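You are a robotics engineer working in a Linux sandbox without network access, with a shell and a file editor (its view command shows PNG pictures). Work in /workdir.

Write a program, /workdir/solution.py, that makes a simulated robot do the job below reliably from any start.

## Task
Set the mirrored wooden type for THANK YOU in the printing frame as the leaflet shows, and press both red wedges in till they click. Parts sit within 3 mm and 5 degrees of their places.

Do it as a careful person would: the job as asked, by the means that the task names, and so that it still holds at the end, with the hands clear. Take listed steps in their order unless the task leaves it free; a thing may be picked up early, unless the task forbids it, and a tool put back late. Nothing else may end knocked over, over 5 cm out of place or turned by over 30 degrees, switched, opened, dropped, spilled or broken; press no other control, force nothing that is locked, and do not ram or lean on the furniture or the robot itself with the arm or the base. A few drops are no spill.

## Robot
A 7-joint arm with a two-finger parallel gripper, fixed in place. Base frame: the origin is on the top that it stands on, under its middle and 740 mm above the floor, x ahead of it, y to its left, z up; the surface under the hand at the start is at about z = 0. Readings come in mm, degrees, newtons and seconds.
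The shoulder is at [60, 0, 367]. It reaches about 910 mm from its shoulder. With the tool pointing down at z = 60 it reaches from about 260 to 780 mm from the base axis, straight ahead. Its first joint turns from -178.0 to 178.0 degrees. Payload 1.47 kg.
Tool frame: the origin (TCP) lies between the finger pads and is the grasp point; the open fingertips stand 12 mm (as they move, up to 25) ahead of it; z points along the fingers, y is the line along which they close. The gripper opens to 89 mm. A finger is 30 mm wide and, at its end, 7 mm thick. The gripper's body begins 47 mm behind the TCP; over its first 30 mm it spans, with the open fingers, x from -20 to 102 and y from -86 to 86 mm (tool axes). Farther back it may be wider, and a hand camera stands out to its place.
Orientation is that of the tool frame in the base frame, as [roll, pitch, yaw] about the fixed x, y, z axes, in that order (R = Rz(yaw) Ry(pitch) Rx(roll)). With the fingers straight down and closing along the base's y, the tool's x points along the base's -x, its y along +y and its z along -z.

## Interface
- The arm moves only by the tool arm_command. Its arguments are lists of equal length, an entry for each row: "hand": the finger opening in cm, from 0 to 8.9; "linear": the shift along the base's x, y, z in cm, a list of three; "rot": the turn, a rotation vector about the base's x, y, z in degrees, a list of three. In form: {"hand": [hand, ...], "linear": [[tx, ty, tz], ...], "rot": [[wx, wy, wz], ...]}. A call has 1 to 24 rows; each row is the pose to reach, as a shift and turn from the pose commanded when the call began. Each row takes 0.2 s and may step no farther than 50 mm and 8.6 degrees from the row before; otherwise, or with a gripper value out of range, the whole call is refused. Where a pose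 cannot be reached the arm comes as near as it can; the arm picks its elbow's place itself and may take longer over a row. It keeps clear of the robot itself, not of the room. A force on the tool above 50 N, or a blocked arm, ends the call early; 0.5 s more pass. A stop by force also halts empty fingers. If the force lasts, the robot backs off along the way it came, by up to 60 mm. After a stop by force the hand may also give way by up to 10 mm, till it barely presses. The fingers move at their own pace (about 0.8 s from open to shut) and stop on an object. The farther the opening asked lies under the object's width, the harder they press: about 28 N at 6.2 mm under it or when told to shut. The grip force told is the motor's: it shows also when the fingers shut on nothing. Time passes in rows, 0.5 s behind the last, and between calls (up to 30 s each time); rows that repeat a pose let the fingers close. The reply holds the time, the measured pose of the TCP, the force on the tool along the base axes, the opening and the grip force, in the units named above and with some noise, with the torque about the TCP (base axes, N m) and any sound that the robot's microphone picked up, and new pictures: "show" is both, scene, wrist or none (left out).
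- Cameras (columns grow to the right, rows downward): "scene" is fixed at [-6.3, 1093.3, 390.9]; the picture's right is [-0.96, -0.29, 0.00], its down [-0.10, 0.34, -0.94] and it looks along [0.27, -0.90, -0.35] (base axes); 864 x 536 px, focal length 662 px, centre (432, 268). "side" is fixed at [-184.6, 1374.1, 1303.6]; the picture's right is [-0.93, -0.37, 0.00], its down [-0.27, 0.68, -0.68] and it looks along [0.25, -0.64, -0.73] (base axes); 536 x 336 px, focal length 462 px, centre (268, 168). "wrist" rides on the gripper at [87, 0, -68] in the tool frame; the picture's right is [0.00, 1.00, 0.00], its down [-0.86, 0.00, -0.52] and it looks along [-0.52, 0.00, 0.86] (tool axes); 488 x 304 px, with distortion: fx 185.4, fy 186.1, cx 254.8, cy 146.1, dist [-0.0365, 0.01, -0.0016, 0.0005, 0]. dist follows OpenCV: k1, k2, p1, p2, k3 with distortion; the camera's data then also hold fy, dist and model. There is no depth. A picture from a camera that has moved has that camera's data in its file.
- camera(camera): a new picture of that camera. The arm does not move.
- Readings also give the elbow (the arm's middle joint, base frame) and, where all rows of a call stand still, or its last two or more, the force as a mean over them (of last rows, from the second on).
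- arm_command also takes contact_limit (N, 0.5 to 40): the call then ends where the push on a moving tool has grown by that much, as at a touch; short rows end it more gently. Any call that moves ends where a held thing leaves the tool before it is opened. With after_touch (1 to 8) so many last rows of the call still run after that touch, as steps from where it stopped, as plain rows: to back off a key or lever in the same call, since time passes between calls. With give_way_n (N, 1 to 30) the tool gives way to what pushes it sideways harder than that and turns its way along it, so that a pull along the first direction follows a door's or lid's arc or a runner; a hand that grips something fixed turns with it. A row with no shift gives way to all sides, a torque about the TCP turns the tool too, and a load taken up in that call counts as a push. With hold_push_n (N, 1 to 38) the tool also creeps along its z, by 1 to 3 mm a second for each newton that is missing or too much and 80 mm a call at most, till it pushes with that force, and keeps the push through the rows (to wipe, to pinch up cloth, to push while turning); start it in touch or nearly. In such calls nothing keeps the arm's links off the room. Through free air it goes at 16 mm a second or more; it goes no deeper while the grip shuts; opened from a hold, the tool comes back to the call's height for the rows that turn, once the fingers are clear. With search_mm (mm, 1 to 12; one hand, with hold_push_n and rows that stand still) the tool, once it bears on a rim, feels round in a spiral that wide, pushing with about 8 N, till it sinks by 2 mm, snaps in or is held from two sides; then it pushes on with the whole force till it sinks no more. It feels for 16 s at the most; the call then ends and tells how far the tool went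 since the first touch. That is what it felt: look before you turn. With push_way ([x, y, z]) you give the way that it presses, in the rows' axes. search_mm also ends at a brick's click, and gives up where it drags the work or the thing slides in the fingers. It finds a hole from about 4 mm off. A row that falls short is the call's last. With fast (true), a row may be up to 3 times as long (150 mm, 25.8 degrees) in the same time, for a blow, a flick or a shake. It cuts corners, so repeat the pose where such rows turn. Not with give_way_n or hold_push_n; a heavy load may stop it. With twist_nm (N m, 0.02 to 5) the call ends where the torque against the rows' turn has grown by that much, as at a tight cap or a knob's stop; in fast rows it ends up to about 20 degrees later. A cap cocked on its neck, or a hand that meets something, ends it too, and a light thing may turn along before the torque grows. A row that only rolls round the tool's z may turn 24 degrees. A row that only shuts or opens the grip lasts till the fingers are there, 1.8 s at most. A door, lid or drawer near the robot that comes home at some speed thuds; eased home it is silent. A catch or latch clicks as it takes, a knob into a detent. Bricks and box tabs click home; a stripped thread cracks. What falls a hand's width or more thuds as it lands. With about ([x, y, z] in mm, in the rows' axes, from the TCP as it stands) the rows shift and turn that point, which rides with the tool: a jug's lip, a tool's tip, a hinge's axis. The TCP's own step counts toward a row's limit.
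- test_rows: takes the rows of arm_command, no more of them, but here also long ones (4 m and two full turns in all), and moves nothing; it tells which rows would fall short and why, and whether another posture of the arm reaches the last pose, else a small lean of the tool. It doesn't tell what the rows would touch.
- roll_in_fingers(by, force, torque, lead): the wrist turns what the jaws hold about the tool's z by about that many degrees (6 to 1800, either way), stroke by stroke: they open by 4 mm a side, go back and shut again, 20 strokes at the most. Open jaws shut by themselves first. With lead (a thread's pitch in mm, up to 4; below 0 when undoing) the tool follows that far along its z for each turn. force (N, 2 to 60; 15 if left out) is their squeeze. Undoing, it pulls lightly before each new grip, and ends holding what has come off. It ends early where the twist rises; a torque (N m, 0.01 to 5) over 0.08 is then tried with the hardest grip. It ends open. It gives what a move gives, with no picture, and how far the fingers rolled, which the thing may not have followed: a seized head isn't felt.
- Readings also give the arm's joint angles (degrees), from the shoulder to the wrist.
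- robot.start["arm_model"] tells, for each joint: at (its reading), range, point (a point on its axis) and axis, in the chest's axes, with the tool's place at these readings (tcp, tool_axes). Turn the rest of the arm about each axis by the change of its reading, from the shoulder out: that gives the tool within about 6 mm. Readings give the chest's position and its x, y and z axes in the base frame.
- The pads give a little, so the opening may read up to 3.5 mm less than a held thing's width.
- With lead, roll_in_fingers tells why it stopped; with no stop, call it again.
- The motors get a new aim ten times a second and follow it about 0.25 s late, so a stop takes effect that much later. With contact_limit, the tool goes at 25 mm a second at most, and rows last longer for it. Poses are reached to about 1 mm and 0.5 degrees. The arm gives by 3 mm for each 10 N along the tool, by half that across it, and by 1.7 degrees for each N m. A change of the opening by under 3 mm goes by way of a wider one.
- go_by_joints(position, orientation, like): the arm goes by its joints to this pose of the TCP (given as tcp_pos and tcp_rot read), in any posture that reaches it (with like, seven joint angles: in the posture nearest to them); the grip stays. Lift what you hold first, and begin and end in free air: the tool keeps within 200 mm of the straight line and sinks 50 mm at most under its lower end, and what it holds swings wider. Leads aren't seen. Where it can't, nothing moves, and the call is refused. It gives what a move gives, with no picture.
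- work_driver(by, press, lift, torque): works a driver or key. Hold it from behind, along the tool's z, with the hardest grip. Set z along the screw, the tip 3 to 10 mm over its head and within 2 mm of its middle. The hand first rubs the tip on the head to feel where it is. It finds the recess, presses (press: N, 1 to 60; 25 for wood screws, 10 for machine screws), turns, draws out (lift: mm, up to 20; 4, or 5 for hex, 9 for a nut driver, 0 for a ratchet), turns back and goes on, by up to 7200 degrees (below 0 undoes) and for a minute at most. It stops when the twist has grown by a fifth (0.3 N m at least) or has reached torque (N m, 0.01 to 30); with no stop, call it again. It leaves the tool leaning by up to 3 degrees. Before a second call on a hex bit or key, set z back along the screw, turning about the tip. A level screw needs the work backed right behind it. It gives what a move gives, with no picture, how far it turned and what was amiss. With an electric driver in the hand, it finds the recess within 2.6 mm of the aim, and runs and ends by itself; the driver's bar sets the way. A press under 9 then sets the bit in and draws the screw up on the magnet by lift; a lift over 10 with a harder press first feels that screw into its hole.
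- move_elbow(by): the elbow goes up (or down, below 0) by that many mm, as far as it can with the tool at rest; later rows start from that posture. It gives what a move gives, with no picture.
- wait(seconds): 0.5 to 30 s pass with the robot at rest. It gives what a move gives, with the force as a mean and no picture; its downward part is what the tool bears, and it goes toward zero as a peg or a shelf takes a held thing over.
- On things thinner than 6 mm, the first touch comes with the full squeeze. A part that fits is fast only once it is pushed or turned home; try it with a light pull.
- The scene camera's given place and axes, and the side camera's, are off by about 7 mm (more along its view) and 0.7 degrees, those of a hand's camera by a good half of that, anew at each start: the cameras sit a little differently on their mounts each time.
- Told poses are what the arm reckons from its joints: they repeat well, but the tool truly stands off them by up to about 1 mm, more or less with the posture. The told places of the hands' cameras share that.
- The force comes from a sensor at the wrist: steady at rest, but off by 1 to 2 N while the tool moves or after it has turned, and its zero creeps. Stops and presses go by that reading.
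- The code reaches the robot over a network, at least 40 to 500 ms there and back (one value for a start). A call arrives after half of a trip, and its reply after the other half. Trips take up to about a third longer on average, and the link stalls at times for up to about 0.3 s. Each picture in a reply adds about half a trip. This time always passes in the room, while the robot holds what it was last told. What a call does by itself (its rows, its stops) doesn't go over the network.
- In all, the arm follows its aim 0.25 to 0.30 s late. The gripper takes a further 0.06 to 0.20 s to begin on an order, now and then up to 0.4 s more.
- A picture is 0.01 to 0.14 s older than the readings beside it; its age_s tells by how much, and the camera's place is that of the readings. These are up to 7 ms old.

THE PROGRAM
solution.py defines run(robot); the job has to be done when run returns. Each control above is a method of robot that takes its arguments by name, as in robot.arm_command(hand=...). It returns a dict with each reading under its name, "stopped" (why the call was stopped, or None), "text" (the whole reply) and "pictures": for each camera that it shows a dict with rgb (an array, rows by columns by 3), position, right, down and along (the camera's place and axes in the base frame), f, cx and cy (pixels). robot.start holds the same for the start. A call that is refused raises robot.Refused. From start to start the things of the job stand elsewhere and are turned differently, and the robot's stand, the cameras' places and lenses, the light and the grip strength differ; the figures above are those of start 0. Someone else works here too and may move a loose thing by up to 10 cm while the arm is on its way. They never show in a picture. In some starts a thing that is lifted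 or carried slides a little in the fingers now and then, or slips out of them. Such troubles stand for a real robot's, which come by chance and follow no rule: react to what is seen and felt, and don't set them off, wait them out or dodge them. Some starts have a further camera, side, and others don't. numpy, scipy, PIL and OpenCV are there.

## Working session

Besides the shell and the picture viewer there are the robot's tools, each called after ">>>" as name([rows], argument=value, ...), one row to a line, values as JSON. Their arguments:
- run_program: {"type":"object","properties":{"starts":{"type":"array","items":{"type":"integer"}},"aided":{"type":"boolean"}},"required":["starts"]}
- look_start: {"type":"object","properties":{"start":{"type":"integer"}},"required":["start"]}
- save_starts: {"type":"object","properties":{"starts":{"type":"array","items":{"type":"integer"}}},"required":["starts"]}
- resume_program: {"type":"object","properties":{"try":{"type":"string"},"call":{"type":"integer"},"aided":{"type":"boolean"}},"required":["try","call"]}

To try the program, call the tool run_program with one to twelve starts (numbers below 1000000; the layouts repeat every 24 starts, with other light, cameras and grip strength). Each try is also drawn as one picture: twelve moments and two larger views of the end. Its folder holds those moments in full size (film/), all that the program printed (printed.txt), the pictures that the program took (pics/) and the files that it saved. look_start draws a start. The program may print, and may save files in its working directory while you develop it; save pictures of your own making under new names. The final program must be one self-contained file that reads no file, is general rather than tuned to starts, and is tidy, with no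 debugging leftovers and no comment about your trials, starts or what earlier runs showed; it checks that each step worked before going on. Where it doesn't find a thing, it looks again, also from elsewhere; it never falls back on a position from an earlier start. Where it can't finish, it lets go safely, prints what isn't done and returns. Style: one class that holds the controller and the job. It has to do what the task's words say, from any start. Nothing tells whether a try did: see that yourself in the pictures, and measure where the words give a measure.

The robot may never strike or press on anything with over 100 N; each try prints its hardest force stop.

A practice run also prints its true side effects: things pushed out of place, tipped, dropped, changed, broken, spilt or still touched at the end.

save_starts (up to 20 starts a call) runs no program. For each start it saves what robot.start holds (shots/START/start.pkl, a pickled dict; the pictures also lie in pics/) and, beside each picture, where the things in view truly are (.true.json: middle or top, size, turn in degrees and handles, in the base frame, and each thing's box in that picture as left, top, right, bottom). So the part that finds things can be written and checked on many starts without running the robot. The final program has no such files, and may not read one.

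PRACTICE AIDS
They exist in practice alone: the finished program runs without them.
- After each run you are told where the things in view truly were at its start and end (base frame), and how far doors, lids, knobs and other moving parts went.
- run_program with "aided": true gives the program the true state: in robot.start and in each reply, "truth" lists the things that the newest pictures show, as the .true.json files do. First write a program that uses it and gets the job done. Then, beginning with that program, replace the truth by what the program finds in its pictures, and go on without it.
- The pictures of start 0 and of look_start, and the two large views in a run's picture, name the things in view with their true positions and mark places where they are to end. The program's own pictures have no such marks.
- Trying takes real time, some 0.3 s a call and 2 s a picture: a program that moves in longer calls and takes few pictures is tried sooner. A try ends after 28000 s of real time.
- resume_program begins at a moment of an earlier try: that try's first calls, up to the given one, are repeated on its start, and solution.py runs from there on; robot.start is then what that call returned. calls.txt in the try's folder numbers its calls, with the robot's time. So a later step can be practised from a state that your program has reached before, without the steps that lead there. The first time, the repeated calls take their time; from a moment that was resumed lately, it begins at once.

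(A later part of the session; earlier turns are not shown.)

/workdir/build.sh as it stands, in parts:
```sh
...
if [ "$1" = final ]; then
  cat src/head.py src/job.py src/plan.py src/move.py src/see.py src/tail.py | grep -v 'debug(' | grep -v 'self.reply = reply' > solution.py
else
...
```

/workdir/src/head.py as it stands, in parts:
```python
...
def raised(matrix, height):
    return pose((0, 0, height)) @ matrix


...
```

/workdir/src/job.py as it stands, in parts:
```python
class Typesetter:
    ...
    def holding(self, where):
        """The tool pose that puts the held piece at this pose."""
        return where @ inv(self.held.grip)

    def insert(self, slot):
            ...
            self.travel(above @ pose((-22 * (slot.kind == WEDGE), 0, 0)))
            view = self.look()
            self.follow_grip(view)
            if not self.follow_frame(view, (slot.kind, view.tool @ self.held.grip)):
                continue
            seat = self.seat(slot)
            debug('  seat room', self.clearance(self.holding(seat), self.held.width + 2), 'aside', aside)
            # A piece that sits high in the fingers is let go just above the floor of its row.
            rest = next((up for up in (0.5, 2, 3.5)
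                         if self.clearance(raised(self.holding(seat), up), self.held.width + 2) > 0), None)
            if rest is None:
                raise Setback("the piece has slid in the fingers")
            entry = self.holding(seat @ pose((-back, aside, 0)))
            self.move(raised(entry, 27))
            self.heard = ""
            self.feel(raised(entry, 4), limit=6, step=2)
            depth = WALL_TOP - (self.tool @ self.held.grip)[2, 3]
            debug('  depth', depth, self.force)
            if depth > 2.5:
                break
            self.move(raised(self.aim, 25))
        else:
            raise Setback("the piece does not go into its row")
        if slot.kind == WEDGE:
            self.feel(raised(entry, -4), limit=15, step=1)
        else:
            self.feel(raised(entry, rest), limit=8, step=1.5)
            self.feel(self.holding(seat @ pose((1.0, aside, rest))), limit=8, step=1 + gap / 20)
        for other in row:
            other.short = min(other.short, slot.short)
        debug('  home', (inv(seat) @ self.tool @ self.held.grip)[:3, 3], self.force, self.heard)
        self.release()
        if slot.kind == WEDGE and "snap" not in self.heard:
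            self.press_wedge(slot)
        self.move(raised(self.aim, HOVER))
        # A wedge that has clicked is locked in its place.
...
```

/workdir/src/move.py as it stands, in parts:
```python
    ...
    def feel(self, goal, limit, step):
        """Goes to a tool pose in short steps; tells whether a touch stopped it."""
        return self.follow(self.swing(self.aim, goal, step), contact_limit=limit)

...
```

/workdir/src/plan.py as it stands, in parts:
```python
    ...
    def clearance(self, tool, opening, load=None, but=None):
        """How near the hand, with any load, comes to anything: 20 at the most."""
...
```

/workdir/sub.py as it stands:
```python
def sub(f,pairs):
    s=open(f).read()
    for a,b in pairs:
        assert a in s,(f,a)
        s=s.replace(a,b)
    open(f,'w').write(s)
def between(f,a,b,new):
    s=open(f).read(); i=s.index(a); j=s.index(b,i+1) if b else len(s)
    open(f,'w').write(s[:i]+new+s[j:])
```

View /workdir/runs/019_start94/film.png

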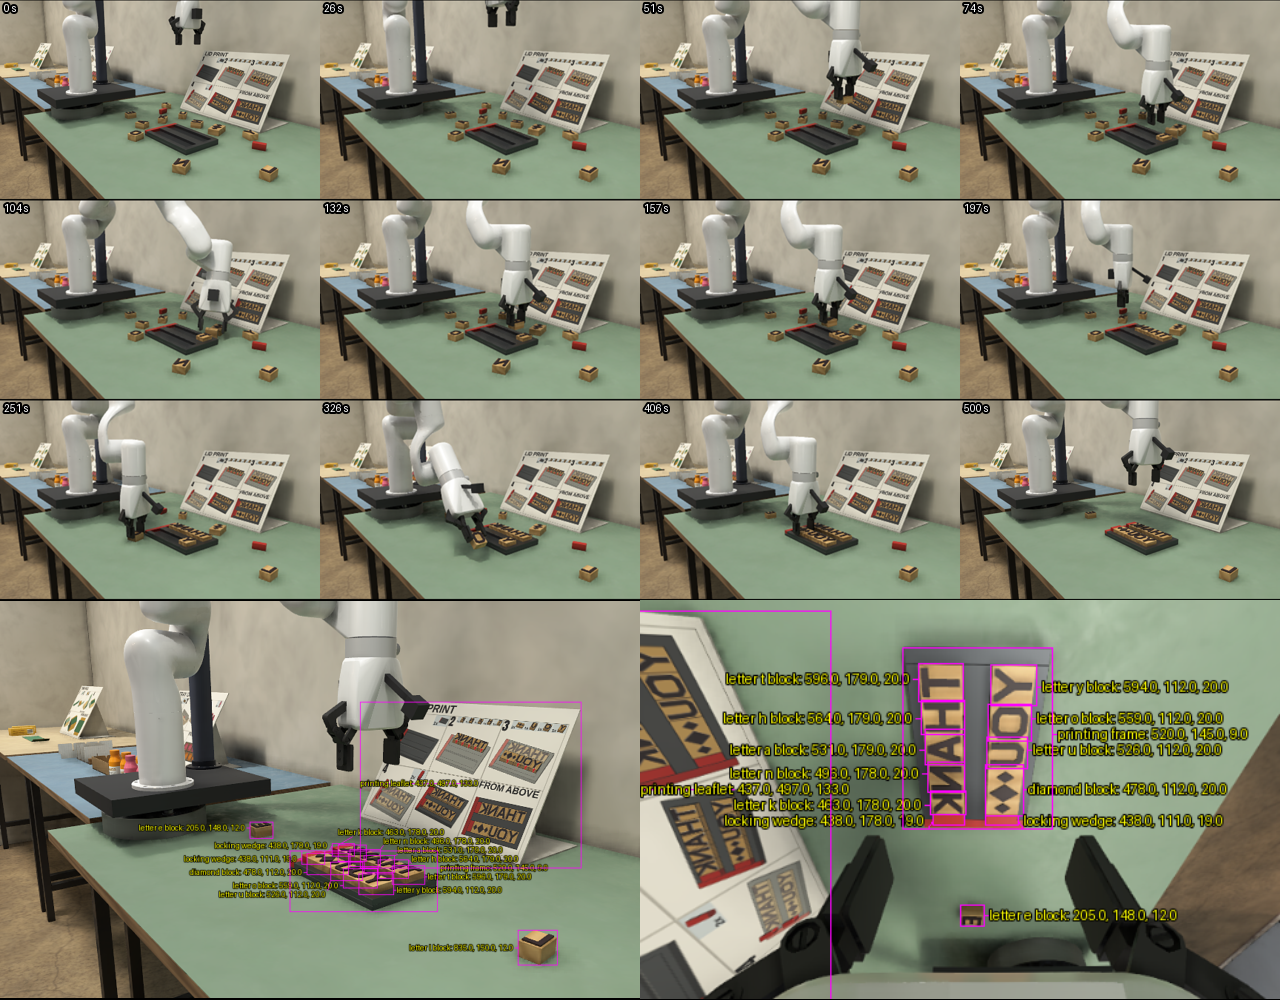

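```bash
cd /workdir && python3 - <<'EOF'
from sub import *
sub('src/job.py',[('''            rest = next((up for up in (0.5, 2, 3.5)
                         if self.clearance(raised(self.holding(seat), up), self.held.width + 2) > 0), None)
''','''            rest = next((up + 0.5 for up in (0, 1.5, 3)
                         if self.clearance(raised(self.holding(seat), up), self.held.width + 2) > -0.5), None)
'''),
('''            self.feel(raised(entry, rest), limit=8, step=1.5)
''','''            if self.feel(raised(entry, rest), limit=8, step=1.5):
                rest = self.aim[2, 3] - entry[2, 3] + 0.7
''')])
EOF
./build.sh
```

```text
1572 solution.py
```

>>> run_program(starts=[96,97,98,99,100,102,104,105,108,110,112,116])

```text
start 96: the program ran to its end; ended at 606 s after 332 calls; force stops 0; side effects: none; picture: runs/020_start96/film.png
truly, at the start (base frame, mm): letter t block middle [270.0, 619.0, 12.0], turned 126.0 degrees; letter h block middle [329.0, 436.0, 12.0], turned -167.0 degrees; letter a block middle [348.0, 523.0, 12.0], turned -141.0 degrees; letter n block middle [272.0, 150.0, 12.0], turned 24.0 degrees; letter k block middle [45.0, 602.0, 12.0], turned -108.0 degrees; letter y block middle [169.0, -45.0, 12.0], turned -3.0 degrees; letter o block middle [240.0, 535.0, 12.0], turned 65.0 degrees; letter u block middle [351.0, 606.0, 12.0], turned -13.0 degrees; diamond block middle [398.0, 67.0, 12.0], turned -111.0 degrees; locking wedge middle [294.0, 76.0, 11.0], turned -39.0 degrees; locking wedge middle [66.0, 513.0, 11.0], turned -113.0 degrees; printing frame middle [195.0, 330.0, 9.0], turned -90.0 degrees; letter e block middle [198.0, 645.0, 12.0], turned -94.0 degrees; printing leaflet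 middle [537.0, 363.0, 133.0], turned -95.0 degrees
truly, at the end (base frame, mm): letter t block middle [228.0, 254.0, 20.0], turned -90.0 degrees; letter h block middle [229.0, 286.0, 20.0], turned -90.0 degrees; letter a block middle [229.0, 319.0, 20.0], turned -90.0 degrees; letter n block middle [229.0, 354.0, 20.0], turned 90.0 degrees; letter k block middle [228.0, 387.0, 20.0], turned -90.0 degrees; letter y block middle [169.0, -45.0, 12.0], turned -3.0 degrees; letter o block middle [240.0, 535.0, 12.0], turned 65.0 degrees; letter u block middle [351.0, 606.0, 12.0], turned -13.0 degrees; diamond block middle [398.0, 67.0, 12.0], turned -111.0 degrees; locking wedge middle [294.0, 76.0, 11.0], turned -39.0 degrees; locking wedge middle [66.0, 513.0, 11.0], turned -113.0 degrees; letter e block middle [198.0, 645.0, 12.0], turned -94.0 degrees; printing frame middle [195.0, 330.0, 9.0], turned -90.0 degrees
Y: the piece was not found.
Y: the arm was stopped (out of reach).
Y: the piece was not found.
Y: the arm was stopped (out of reach).
Y: the arm was stopped (out of reach).
Y: the piece was not found.
Y: the piece was not found.
Y: the arm was stopped (out of reach).
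Y: the piece was not found.
Not done: Y could not be set. Still to set: Y, O, U, D, wedge, wedge.

start 97: the program ran to its end; ended at 376 s after 242 calls; force stops 0; side effects: none; picture: runs/020_start97/film.png
truly, at the start (base frame, mm): letter t block middle [610.0, 304.0, 12.0], turned -18.0 degrees; letter h block middle [597.0, 210.0, 12.0], turned 36.0 degrees; letter a block middle [147.0, 528.0, 12.0], turned -160.0 degrees; letter n block middle [449.0, 369.0, 12.0], turned 134.0 degrees; letter k block middle [273.0, 319.0, 12.0], turned 27.0 degrees; letter y block middle [719.0, 398.0, 12.0], turned -47.0 degrees; letter o block middle [141.0, 340.0, 12.0], turned 127.0 degrees; letter u block middle [316.0, 81.0, 12.0], turned 152.0 degrees; diamond block middle [703.0, 314.0, 12.0], turned -9.0 degrees; locking wedge middle [555.0, 418.0, 11.0], turned -10.0 degrees; locking wedge middle [357.0, 361.0, 11.0], turned -18.0 degrees; printing frame middle [420.0, 245.0, 9.0], turned 0.0 degrees; letter e block middle [105.0, 248.0, 12.0], turned -4.0 degrees; printing leaflet middle [500.0, 580.0, 133.0], turned -1.0 degrees
truly, at the end (base frame, mm): letter t block middle [496.0, 279.0, 20.0], turned 0.0 degrees; letter h block middle [464.0, 279.0, 20.0], turned 0.0 degrees; letter a block middle [431.0, 279.0, 20.0], turned 0.0 degrees; letter n block middle [396.0, 279.0, 20.0], turned -180.0 degrees; letter k block middle [363.0, 278.0, 20.0], turned 0.0 degrees; letter y block middle [494.0, 212.0, 20.0], turned 0.0 degrees; letter o block middle [459.0, 212.0, 20.0], turned 0.0 degrees; letter u block middle [425.0, 212.0, 20.0], turned 0.0 degrees; diamond block middle [378.0, 211.0, 20.0], turned 0.0 degrees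; locking wedge middle [337.0, 278.0, 19.0], turned 0.0 degrees; locking wedge middle [337.0, 211.0, 19.0], turned 0.0 degrees; printing frame middle [420.0, 245.0, 9.0], turned 0.0 degrees; letter l block middle [735.0, 250.0, 12.0], turned 6.0 degrees; printing leaflet middle [500.0, 580.0, 133.0], turned -1.0 degrees; letter e block middle [105.0, 248.0, 12.0], turned -4.0 degrees
THANK YOU is set and both wedges have clicked.

start 98: the program ran to its end; ended at 469 s after 267 calls; force stops 0; side effects: none; picture: runs/020_start98/film.png
truly, at the start (base frame, mm): letter t block middle [136.0, 787.0, 12.0], turned -108.0 degrees; letter h block middle [422.0, 129.0, 12.0], turned 65.0 degrees; letter a block middle [273.0, 616.0, 12.0], turned 118.0 degrees; letter n block middle [311.0, 440.0, 12.0], turned -86.0 degrees; letter k block middle [-14.0, 526.0, 12.0], turned -102.0 degrees; letter y block middle [221.0, 106.0, 12.0], turned 28.0 degrees; letter o block middle [165.0, 575.0, 12.0], turned -176.0 degrees; letter u block middle [-15.0, 681.0, 12.0], turned -29.0 degrees; diamond block middle [288.0, 299.0, 12.0], turned -21.0 degrees; locking wedge middle [251.0, 548.0, 11.0], turned -161.0 degrees; locking wedge middle [51.0, 523.0, 11.0], turned 60.0 degrees; printing frame middle [145.0, 380.0, 9.0], turned -90.0 degrees
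truly, at the end (base frame, mm): letter t block middle [179.0, 304.0, 20.0], turned -90.0 degrees; letter h block middle [179.0, 336.0, 20.0], turned 90.0 degrees; letter a block middle [178.0, 369.0, 20.0], turned -90.0 degrees; letter n block middle [178.0, 404.0, 20.0], turned -90.0 degrees; letter k block middle [179.0, 437.0, 20.0], turned -90.0 degrees; letter y block middle [111.0, 306.0, 20.0], turned -90.0 degrees; letter o block middle [111.0, 341.0, 20.0], turned -90.0 degrees; letter u block middle [112.0, 374.0, 20.0], turned -90.0 degrees; diamond block middle [112.0, 422.0, 20.0], turned 90.0 degrees; locking wedge middle [179.0, 462.0, 19.0], turned -90.0 degrees; locking wedge middle [112.0, 462.0, 19.0], turned 90.0 degrees; printing frame middle [145.0, 380.0, 9.0], turned -90.0 degrees; letter e block middle [148.0, 695.0, 12.0], turned -94.0 degrees; printing leaflet middle [494.0, 477.0, 133.0], turned -87.0 degrees; letter l block middle [150.0, 65.0, 12.0], turned -84.0 degrees
N: the fingers did not close on the piece.
THANK YOU is set and both wedges have clicked.

start 99: the program ran to its end; ended at 368 s after 258 calls; force stops 0; side effects: none; picture: runs/020_start99/film.png
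truly, at the start (base frame, mm): letter t block middle [218.0, 662.0, 12.0], turned 105.0 degrees; letter h block middle [246.0, 399.0, 12.0], turned -136.0 degrees; letter a block middle [193.0, 594.0, 12.0], turned -66.0 degrees; letter n block middle [-16.0, 514.0, 12.0], turned -70.0 degrees; letter k block middle [74.0, 602.0, 12.0], turned 75.0 degrees; letter y block middle [244.0, 144.0, 12.0], turned -176.0 degrees; letter o block middle [289.0, 722.0, 12.0], turned -91.0 degrees; letter u block middle [236.0, 470.0, 12.0], turned -162.0 degrees; diamond block middle [134.0, 252.0, 12.0], turned -73.0 degrees; locking wedge middle [250.0, 309.0, 11.0], turned 104.0 degrees; locking wedge middle [199.0, 255.0, 11.0], turned 155.0 degrees; printing frame middle [95.0, 430.0, 9.0], turned -90.0 degrees; letter e block middle [98.0, 745.0, 12.0], turned -94.0 degrees
truly, at the end (base frame, mm): letter t block middle [129.0, 354.0, 20.0], turned -90.0 degrees; letter h block middle [129.0, 386.0, 20.0], turned -90.0 degrees; letter a block middle [129.0, 419.0, 20.0], turned -90.0 degrees; letter n block middle [129.0, 454.0, 20.0], turned -90.0 degrees; letter k block middle [129.0, 487.0, 20.0], turned -90.0 degrees; letter y block middle [62.0, 356.0, 20.0], turned -90.0 degrees; letter o block middle [62.0, 391.0, 20.0], turned -90.0 degrees; letter u block middle [62.0, 424.0, 20.0], turned -90.0 degrees; diamond block middle [62.0, 471.0, 20.0], turned -90.0 degrees; locking wedge middle [62.0, 512.0, 19.0], turned 90.0 degrees; locking wedge middle [129.0, 512.0, 19.0], turned -90.0 degrees; printing frame middle [95.0, 430.0, 9.0], turned -90.0 degrees; printing leaflet middle [413.0, 427.0, 133.0], turned -87.0 degrees; letter e block middle [98.0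, 745.0, 12.0], turned -94.0 degrees; letter l block middle [100.0, 115.0, 12.0], turned -84.0 degrees
Y: the fingers did not close on the piece.
THANK YOU is set and both wedges have clicked.

start 100: the program ran to its end; ended at 385 s after 248 calls; force stops 0; side effects: none; picture: runs/020_start100/film.png
truly, at the start (base frame, mm): letter t block middle [411.0, 384.0, 12.0], turned 160.0 degrees; letter h block middle [515.0, 109.0, 12.0], turned -52.0 degrees; letter a block middle [441.0, 540.0, 12.0], turned 101.0 degrees; letter n block middle [451.0, 73.0, 12.0], turned 148.0 degrees; letter k block middle [624.0, 369.0, 12.0], turned 174.0 degrees; letter y block middle [413.0, 18.0, 12.0], turned 9.0 degrees; letter o block middle [795.0, 290.0, 12.0], turned 89.0 degrees; letter u block middle [556.0, 151.0, 12.0], turned -128.0 degrees; diamond block middle [334.0, -98.0, 12.0], turned -76.0 degrees; locking wedge middle [583.0, 314.0, 11.0], turned 64.0 degrees; locking wedge middle [312.0, 140.0, 11.0], turned -123.0 degrees; printing leaflet middle [682.0, 13.0, 133.0], turned -138.0 degrees; letter l block middle [223.0, 11.0, 12.0], turned -129.0 degrees; printing frame middle [442.0, 237.0, 9.0], turned -135.0 degrees
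truly, at the end (base frame, mm): letter t block middle [412.0, 160.0, 20.0], turned -135.0 degrees; letter h block middle [434.0, 182.0, 20.0], turned 45.0 degrees; letter a block middle [458.0, 206.0, 20.0], turned -135.0 degrees; letter n block middle [482.0, 230.0, 20.0], turned -135.0 degrees; letter k block middle [506.0, 253.0, 20.0], turned -135.0 degrees; letter y block middle [366.0, 208.0, 20.0], turned -135.0 degrees; letter o block middle [391.0, 233.0, 20.0], turned 45.0 degrees; letter u block middle [414.0, 256.0, 20.0], turned -135.0 degrees; diamond block middle [448.0, 290.0, 20.0], turned 45.0 degrees; locking wedge middle [524.0, 271.0, 19.0], turned 45.0 degrees; locking wedge middle [477.0, 319.0, 19.0], turned -135.0 degrees; printing frame middle [442.0, 237.0, 9.0], turned -135.0 degrees; printing leaflet middle [682.0, 13.0, 133.0], turned -138.0 degrees; letter e block middle [667.0, 457.0, 12.0], turned -139.0 degrees; letter l block middle [223.0, 11.0, 12.0], turned -129.0 degrees
THANK YOU is set and both wedges have clicked.

start 102: the program ran to its end; ended at 310 s after 204 calls; force stops 0; side effects: none; picture: runs/020_start102/film.png
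truly, at the start (base frame, mm): letter t block middle [142.0, 533.0, 12.0], turned 85.0 degrees; letter h block middle [323.0, 93.0, 12.0], turned 162.0 degrees; letter a block middle [300.0, 564.0, 12.0], turned 65.0 degrees; letter n block middle [313.0, 165.0, 12.0], turned 148.0 degrees; letter k block middle [409.0, 590.0, 12.0], turned 157.0 degrees; letter y block middle [434.0, 218.0, 12.0], turned 30.0 degrees; letter o block middle [287.0, 499.0, 12.0], turned -88.0 degrees; letter u block middle [457.0, 480.0, 12.0], turned 122.0 degrees; diamond block middle [338.0, 6.0, 12.0], turned 43.0 degrees; locking wedge middle [354.0, 459.0, 11.0], turned 169.0 degrees; locking wedge middle [389.0, 384.0, 11.0], turned 44.0 degrees; printing frame middle [245.0, 330.0, 9.0], turned -90.0 degrees; letter e block middle [248.0, 645.0, 12.0], turned -94.0 degrees
truly, at the end (base frame, mm): letter t block middle [279.0, 254.0, 20.0], turned -90.0 degrees; letter h block middle [278.0, 286.0, 20.0], turned -90.0 degrees; letter a block middle [279.0, 319.0, 20.0], turned -90.0 degrees; letter n block middle [278.0, 354.0, 20.0], turned -90.0 degrees; letter k block middle [279.0, 387.0, 20.0], turned -90.0 degrees; letter y block middle [212.0, 256.0, 20.0], turned -90.0 degrees; letter o block middle [212.0, 291.0, 20.0], turned -90.0 degrees; letter u block middle [212.0, 324.0, 20.0], turned -90.0 degrees; diamond block middle [212.0, 371.0, 20.0], turned 90.0 degrees; locking wedge middle [279.0, 412.0, 19.0], turned 90.0 degrees; locking wedge middle [212.0, 412.0, 19.0], turned 90.0 degrees; printing frame middle [245.0, 330.0, 9.0], turned -90.0 degrees; letter e block middle [248.0, 645.0, 12.0], turned -94.0 degrees; printing leaflet middle [605.0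, 284.0, 133.0], turned -89.0 degrees; letter l block middle [250.0, 15.0, 12.0], turned -84.0 degrees
THANK YOU is set and both wedges have clicked.

start 104: the program ran to its end; ended at 368 s after 229 calls; force stops 0; side effects: none; picture: runs/020_start104/film.png
truly, at the start (base frame, mm): letter t block middle [282.0, 519.0, 12.0], turned 116.0 degrees; letter h block middle [298.0, 178.0, 12.0], turned -49.0 degrees; letter a block middle [205.0, 553.0, 12.0], turned 58.0 degrees; letter n block middle [-30.0, 337.0, 12.0], turned 66.0 degrees; letter k block middle [75.0, 613.0, 12.0], turned -63.0 degrees; letter y block middle [232.0, 293.0, 12.0], turned 153.0 degrees; letter o block middle [230.0, 726.0, 12.0], turned -72.0 degrees; letter u block middle [216.0, 640.0, 12.0], turned 9.0 degrees; diamond block middle [246.0, 447.0, 12.0], turned 12.0 degrees; locking wedge middle [281.0, 364.0, 11.0], turned -172.0 degrees; locking wedge middle [162.0, 626.0, 11.0], turned 51.0 degrees; letter l block middle [100.0, 115.0, 12.0], turned -84.0 degrees; printing leaflet middle [443.0, 499.0, 133.0], turned -92.0 degrees; printing frame middle [95.0, 430.0, 9.0], turned -90.0 degrees
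truly, at the end (base frame, mm): letter t block middle [128.0, 354.0, 20.0], turned -90.0 degrees; letter h block middle [129.0, 386.0, 20.0], turned -90.0 degrees; letter a block middle [128.0, 419.0, 20.0], turned -90.0 degrees; letter n block middle [129.0, 454.0, 20.0], turned 90.0 degrees; letter k block middle [128.0, 487.0, 20.0], turned -90.0 degrees; letter y block middle [62.0, 356.0, 20.0], turned -90.0 degrees; letter o block middle [62.0, 391.0, 20.0], turned -90.0 degrees; letter u block middle [62.0, 424.0, 20.0], turned -90.0 degrees; diamond block middle [61.0, 471.0, 20.0], turned 90.0 degrees; locking wedge middle [62.0, 512.0, 19.0], turned 90.0 degrees; locking wedge middle [129.0, 512.0, 19.0], turned 91.0 degrees; printing frame middle [95.0, 430.0, 9.0], turned -90.0 degrees; letter e block middle [98.0, 745.0, 12.0], turned -94.0 degrees; printing leaflet middle [443.0, 499.0, 133.0], turned -92.0 degrees; letter l block middle [100.0, 115.0, 12.0], turned -84.0 degrees
T: the fingers did not close on the piece.
THANK YOU is set and both wedges have clicked.

start 105: the program ran to its end; ended at 424 s after 298 calls; force stops 0; side effects: none; picture: runs/020_start105/film.png
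truly, at the start (base frame, mm): letter t block middle [92.0, 722.0, 12.0], turned 1.0 degrees; letter h block middle [95.0, 372.0, 12.0], turned -176.0 degrees; letter a block middle [181.0, 770.0, 12.0], turned 160.0 degrees; letter n block middle [24.0, 350.0, 12.0], turned -91.0 degrees; letter k block middle [222.0, 508.0, 12.0], turned 74.0 degrees; letter y block middle [319.0, 298.0, 12.0], turned -165.0 degrees; letter o block middle [285.0, 434.0, 12.0], turned 69.0 degrees; letter u block middle [274.0, 676.0, 12.0], turned -170.0 degrees; diamond block middle [136.0, 280.0, 12.0], turned 29.0 degrees; locking wedge middle [-28.0, 580.0, 11.0], turned -154.0 degrees; locking wedge middle [-15.0, 661.0, 11.0], turned -82.0 degrees; printing frame middle [95.0, 530.0, 9.0], turned -90.0 degrees; letter l block middle [100.0, 215.0, 12.0], turned -84.0 degrees
truly, at the end (base frame, mm): letter t block middle [128.0, 454.0, 20.0], turned -90.0 degrees; letter h block middle [129.0, 486.0, 20.0], turned -90.0 degrees; letter a block middle [128.0, 519.0, 20.0], turned -90.0 degrees; letter n block middle [129.0, 554.0, 20.0], turned -90.0 degrees; letter k block middle [129.0, 587.0, 20.0], turned -90.0 degrees; letter y block middle [62.0, 456.0, 20.0], turned -90.0 degrees; letter o block middle [62.0, 491.0, 20.0], turned 90.0 degrees; letter u block middle [62.0, 524.0, 20.0], turned -90.0 degrees; diamond block middle [62.0, 572.0, 20.0], turned 90.0 degrees; locking wedge middle [62.0, 612.0, 19.0], turned -90.0 degrees; locking wedge middle [129.0, 612.0, 19.0], turned -90.0 degrees; printing frame middle [95.0, 530.0, 9.0], turned -90.0 degrees; letter e block middle [98.0, 845.0, 12.0], turned -94.0 degrees; printing leaflet middle [438.0, 561.0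, 133.0], turned -86.0 degrees; letter l block middle [100.0, 215.0, 12.0], turned -84.0 degrees
THANK YOU is set and both wedges have clicked.

start 108: the program ran to its end; ended at 345 s after 236 calls; force stops 0; side effects: none; picture: runs/020_start108/film.png
truly, at the start (base frame, mm): letter t block middle [546.0, -369.0, 12.0], turned 15.0 degrees; letter h block middle [314.0, -106.0, 12.0], turned -68.0 degrees; letter a block middle [640.0, -307.0, 12.0], turned 107.0 degrees; letter n block middle [383.0, -363.0, 12.0], turned 169.0 degrees; letter k block middle [847.0, -222.0, 12.0], turned 125.0 degrees; letter y block middle [217.0, -423.0, 12.0], turned -57.0 degrees; letter o block middle [577.0, -199.0, 12.0], turned -154.0 degrees; letter u block middle [615.0, -374.0, 12.0], turned -41.0 degrees; diamond block middle [182.0, -327.0, 12.0], turned -132.0 degrees; locking wedge middle [262.0, -287.0, 11.0], turned 124.0 degrees; locking wedge middle [426.0, -421.0, 11.0], turned -172.0 degrees; printing frame middle [430.0, -245.0, 9.0], turned -180.0 degrees; letter l block middle [115.0, -250.0, 12.0], turned -174.0 degrees; printing leaflet middle [421.0, -580.0, 133.0], turned 179.0 degrees
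truly, at the end (base frame, mm): letter t block middle [354.0, -278.0, 20.0], turned -180.0 degrees; letter h block middle [386.0, -279.0, 20.0], turned 0.0 degrees; letter a block middle [419.0, -279.0, 20.0], turned -180.0 degrees; letter n block middle [454.0, -278.0, 20.0], turned 180.0 degrees; letter k block middle [487.0, -279.0, 20.0], turned 180.0 degrees; letter y block middle [356.0, -212.0, 20.0], turned -180.0 degrees; letter o block middle [391.0, -211.0, 20.0], turned -180.0 degrees; letter u block middle [424.0, -212.0, 20.0], turned -180.0 degrees; diamond block middle [472.0, -212.0, 20.0], turned 0.0 degrees; locking wedge middle [513.0, -278.0, 19.0], turned 180.0 degrees; locking wedge middle [513.0, -211.0, 19.0], turned 180.0 degrees; printing frame middle [430.0, -245.0, 9.0], turned -180.0 degrees; printing leaflet middle [421.0, -580.0, 133.0], turned 179.0 degrees; letter e block middle [745.0, -248.0, 12.0], turned 176.0 degrees; letter l block middle [115.0, -250.0, 12.0], turned -174.0 degrees
K: the piece slipped out of the fingers.
THANK YOU is set and both wedges have clicked.

start 110: the program ran to its end; ended at 401 s after 216 calls; force stops 0; side effects: none; picture: runs/020_start110/film.png
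truly, at the start (base frame, mm): letter t block middle [140.0, 565.0, 12.0], turned -14.0 degrees; letter h block middle [70.0, 500.0, 12.0], turned 172.0 degrees; letter a block middle [541.0, 480.0, 12.0], turned 136.0 degrees; letter n block middle [169.0, 126.0, 12.0], turned 134.0 degrees; letter k block middle [631.0, 459.0, 12.0], turned 129.0 degrees; letter y block middle [257.0, 210.0, 12.0], turned 87.0 degrees; letter o block middle [372.0, 505.0, 12.0], turned 172.0 degrees; letter u block middle [406.0, 640.0, 12.0], turned -32.0 degrees; diamond block middle [337.0, 238.0, 12.0], turned 100.0 degrees; locking wedge middle [332.0, 619.0, 11.0], turned 10.0 degrees; locking wedge middle [406.0, 363.0, 11.0], turned -163.0 degrees; printing frame middle [230.0, 378.0, 9.0], turned -135.0 degrees; printing leaflet middle [524.0, 192.0, 133.0], turned -136.0 degrees; letter l block middle [11.0, 152.0, 12.0], turned -129.0 degrees; letter e block middle [455.0, 599.0, 12.0], turned -139.0 degrees
truly, at the end (base frame, mm): letter t block middle [133.0, 379.0, 20.0], turned -159.0 degrees; letter h block middle [163.0, 390.0, 20.0], turned -159.0 degrees; letter a block middle [195.0, 402.0, 20.0], turned -159.0 degrees; letter n block middle [61.0, 408.0, 19.0], turned 150.0 degrees; letter k block middle [631.0, 459.0, 12.0], turned 129.0 degrees; letter y block middle [257.0, 210.0, 12.0], turned 87.0 degrees; letter o block middle [372.0, 505.0, 12.0], turned 172.0 degrees; letter u block middle [406.0, 640.0, 12.0], turned -32.0 degrees; diamond block middle [337.0, 238.0, 12.0], turned 100.0 degrees; locking wedge middle [332.0, 619.0, 11.0], turned 10.0 degrees; locking wedge middle [406.0, 363.0, 11.0], turned -163.0 degrees; printing frame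 middle [192.0, 437.0, 9.0], turned -159.0 degrees; letter l block middle [11.0, 152.0, 12.0], turned -129.0 degrees; letter e block middle [455.0, 599.0, 12.0], turned -139.0 degrees; printing leaflet middle [524.0, 192.0, 133.0], turned -136.0 degrees
N: a finger met something on the way down.
N: a finger met something on the way down.
N: a finger met something on the way down.
N: a finger met something on the way down.
N: a finger met something on the way down.
Not done: N could not be set. Still to set: N, K, Y, O, U, D, wedge, wedge.

start 112: the program ran to its end; ended at 415 s after 286 calls; force stops 0; side effects: none; picture: runs/020_start112/film.png
truly, at the start (base frame, mm): letter t block middle [296.0, 586.0, 12.0], turned 8.0 degrees; letter h block middle [189.0, 238.0, 12.0], turned 94.0 degrees; letter a block middle [261.0, 523.0, 12.0], turned -65.0 degrees; letter n block middle [28.0, 438.0, 12.0], turned -82.0 degrees; letter k block middle [137.0, 665.0, 12.0], turned 12.0 degrees; letter y block middle [66.0, 318.0, 12.0], turned -55.0 degrees; letter o block middle [238.0, 777.0, 12.0], turned -51.0 degrees; letter u block middle [303.0, 678.0, 12.0], turned 79.0 degrees; diamond block middle [349.0, 265.0, 12.0], turned 43.0 degrees; locking wedge middle [312.0, 373.0, 11.0], turned 80.0 degrees; locking wedge middle [208.0, 344.0, 11.0], turned -112.0 degrees; printing frame middle [145.0, 480.0, 9.0], turned -90.0 degrees; letter l block middle [150.0, 165.0, 12.0], turned -84.0 degrees
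truly, at the end (base frame, mm): letter t block middle [179.0, 404.0, 20.0], turned -90.0 degrees; letter h block middle [179.0, 436.0, 20.0], turned 90.0 degrees; letter a block middle [178.0, 469.0, 20.0], turned -90.0 degrees; letter n block middle [179.0, 504.0, 20.0], turned -90.0 degrees; letter k block middle [179.0, 537.0, 20.0], turned -90.0 degrees; letter y block middle [112.0, 406.0, 20.0], turned -90.0 degrees; letter o block middle [112.0, 441.0, 20.0], turned -90.0 degrees; letter u block middle [112.0, 474.0, 20.0], turned -90.0 degrees; diamond block middle [112.0, 521.0, 20.0], turned 90.0 degrees; locking wedge middle [179.0, 562.0, 19.0], turned 89.0 degrees; locking wedge middle [112.0, 562.0, 19.0], turned -90.0 degrees; printing frame middle [145.0, 480.0, 9.0], turned -90.0 degrees; letter e block middle [148.0, 795.0, 12.0], turned -94.0 degrees; printing leaflet middle [494.0, 539.0, 133.0], turned -90.0 degrees; letter l block middle [150.0, 165.0, 12.0], turned -84.0 degrees
THANK YOU is set and both wedges have clicked.

start 116: the program ran to its end; ended at 500 s after 284 calls; force stops 0; side effects: none; picture: runs/020_start116/film.png
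truly, at the start (base frame, mm): letter t block middle [280.0, 326.0, 12.0], turned -157.0 degrees; letter h block middle [807.0, 361.0, 12.0], turned 176.0 degrees; letter a block middle [168.0, 476.0, 12.0], turned 14.0 degrees; letter n block middle [461.0, 379.0, 12.0], turned -164.0 degrees; letter k block middle [340.0, 210.0, 12.0], turned 91.0 degrees; letter y block middle [656.0, 392.0, 12.0], turned 45.0 degrees; letter o block middle [366.0, 306.0, 12.0], turned -1.0 degrees; letter u block middle [123.0, 277.0, 12.0], turned 100.0 degrees; diamond block middle [754.0, 242.0, 12.0], turned -28.0 degrees; locking wedge middle [703.0, 338.0, 11.0], turned 79.0 degrees; locking wedge middle [540.0, 363.0, 11.0], turned -156.0 degrees; letter e block middle [205.0, 248.0, 12.0], turned -4.0 degrees; printing frame middle [520.0, 245.0, 9.0], turned 0.0 degrees
truly, at the end (base frame, mm): letter t block middle [596.0, 278.0, 20.0], turned 0.0 degrees; letter h block middle [564.0, 279.0, 20.0], turned 180.0 degrees; letter a block middle [531.0, 279.0, 20.0], turned 0.0 degrees; letter n block middle [496.0, 279.0, 20.0], turned 180.0 degrees; letter k block middle [463.0, 279.0, 20.0], turned 0.0 degrees; letter y block middle [594.0, 211.0, 20.0], turned 0.0 degrees; letter o block middle [559.0, 212.0, 20.0], turned 0.0 degrees; letter u block middle [526.0, 212.0, 20.0], turned 0.0 degrees; diamond block middle [478.0, 212.0, 20.0], turned 0.0 degrees; locking wedge middle [438.0, 278.0, 19.0], turned 0.0 degrees; locking wedge middle [438.0, 211.0, 19.0], turned 180.0 degrees; printing frame middle [520.0, 245.0, 9.0], turned 0.0 degrees; printing leaflet middle [512.0, 580.0, 133.0], turned -7.0 degrees; letter l block middle [835.0, 250.0, 12.0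], turned 6.0 degrees; letter e block middle [205.0, 248.0, 12.0], turned -4.0 degrees
THANK YOU is set and both wedges have clicked.
```

```bash
cd /workdir && wc -l src/*.py && ls runs | tail -30
```

```text
   40 src/debug.py
  256 src/head.py
  488 src/job.py
   96 src/move.py
  241 src/plan.py
  451 src/see.py
    4 src/tail.py
 1576 total
018_start56
018_start57
018_start60
018_start62
018_start64
018_start68
019_start77
019_start79
019_start82
019_start83
019_start85
019_start87
019_start89
019_start90
019_start91
019_start93
019_start94
019_start95
020_start100
020_start102
020_start104
020_start105
020_start108
020_start110
020_start112
020_start116
020_start96
020_start97
020_start98
020_start99
```

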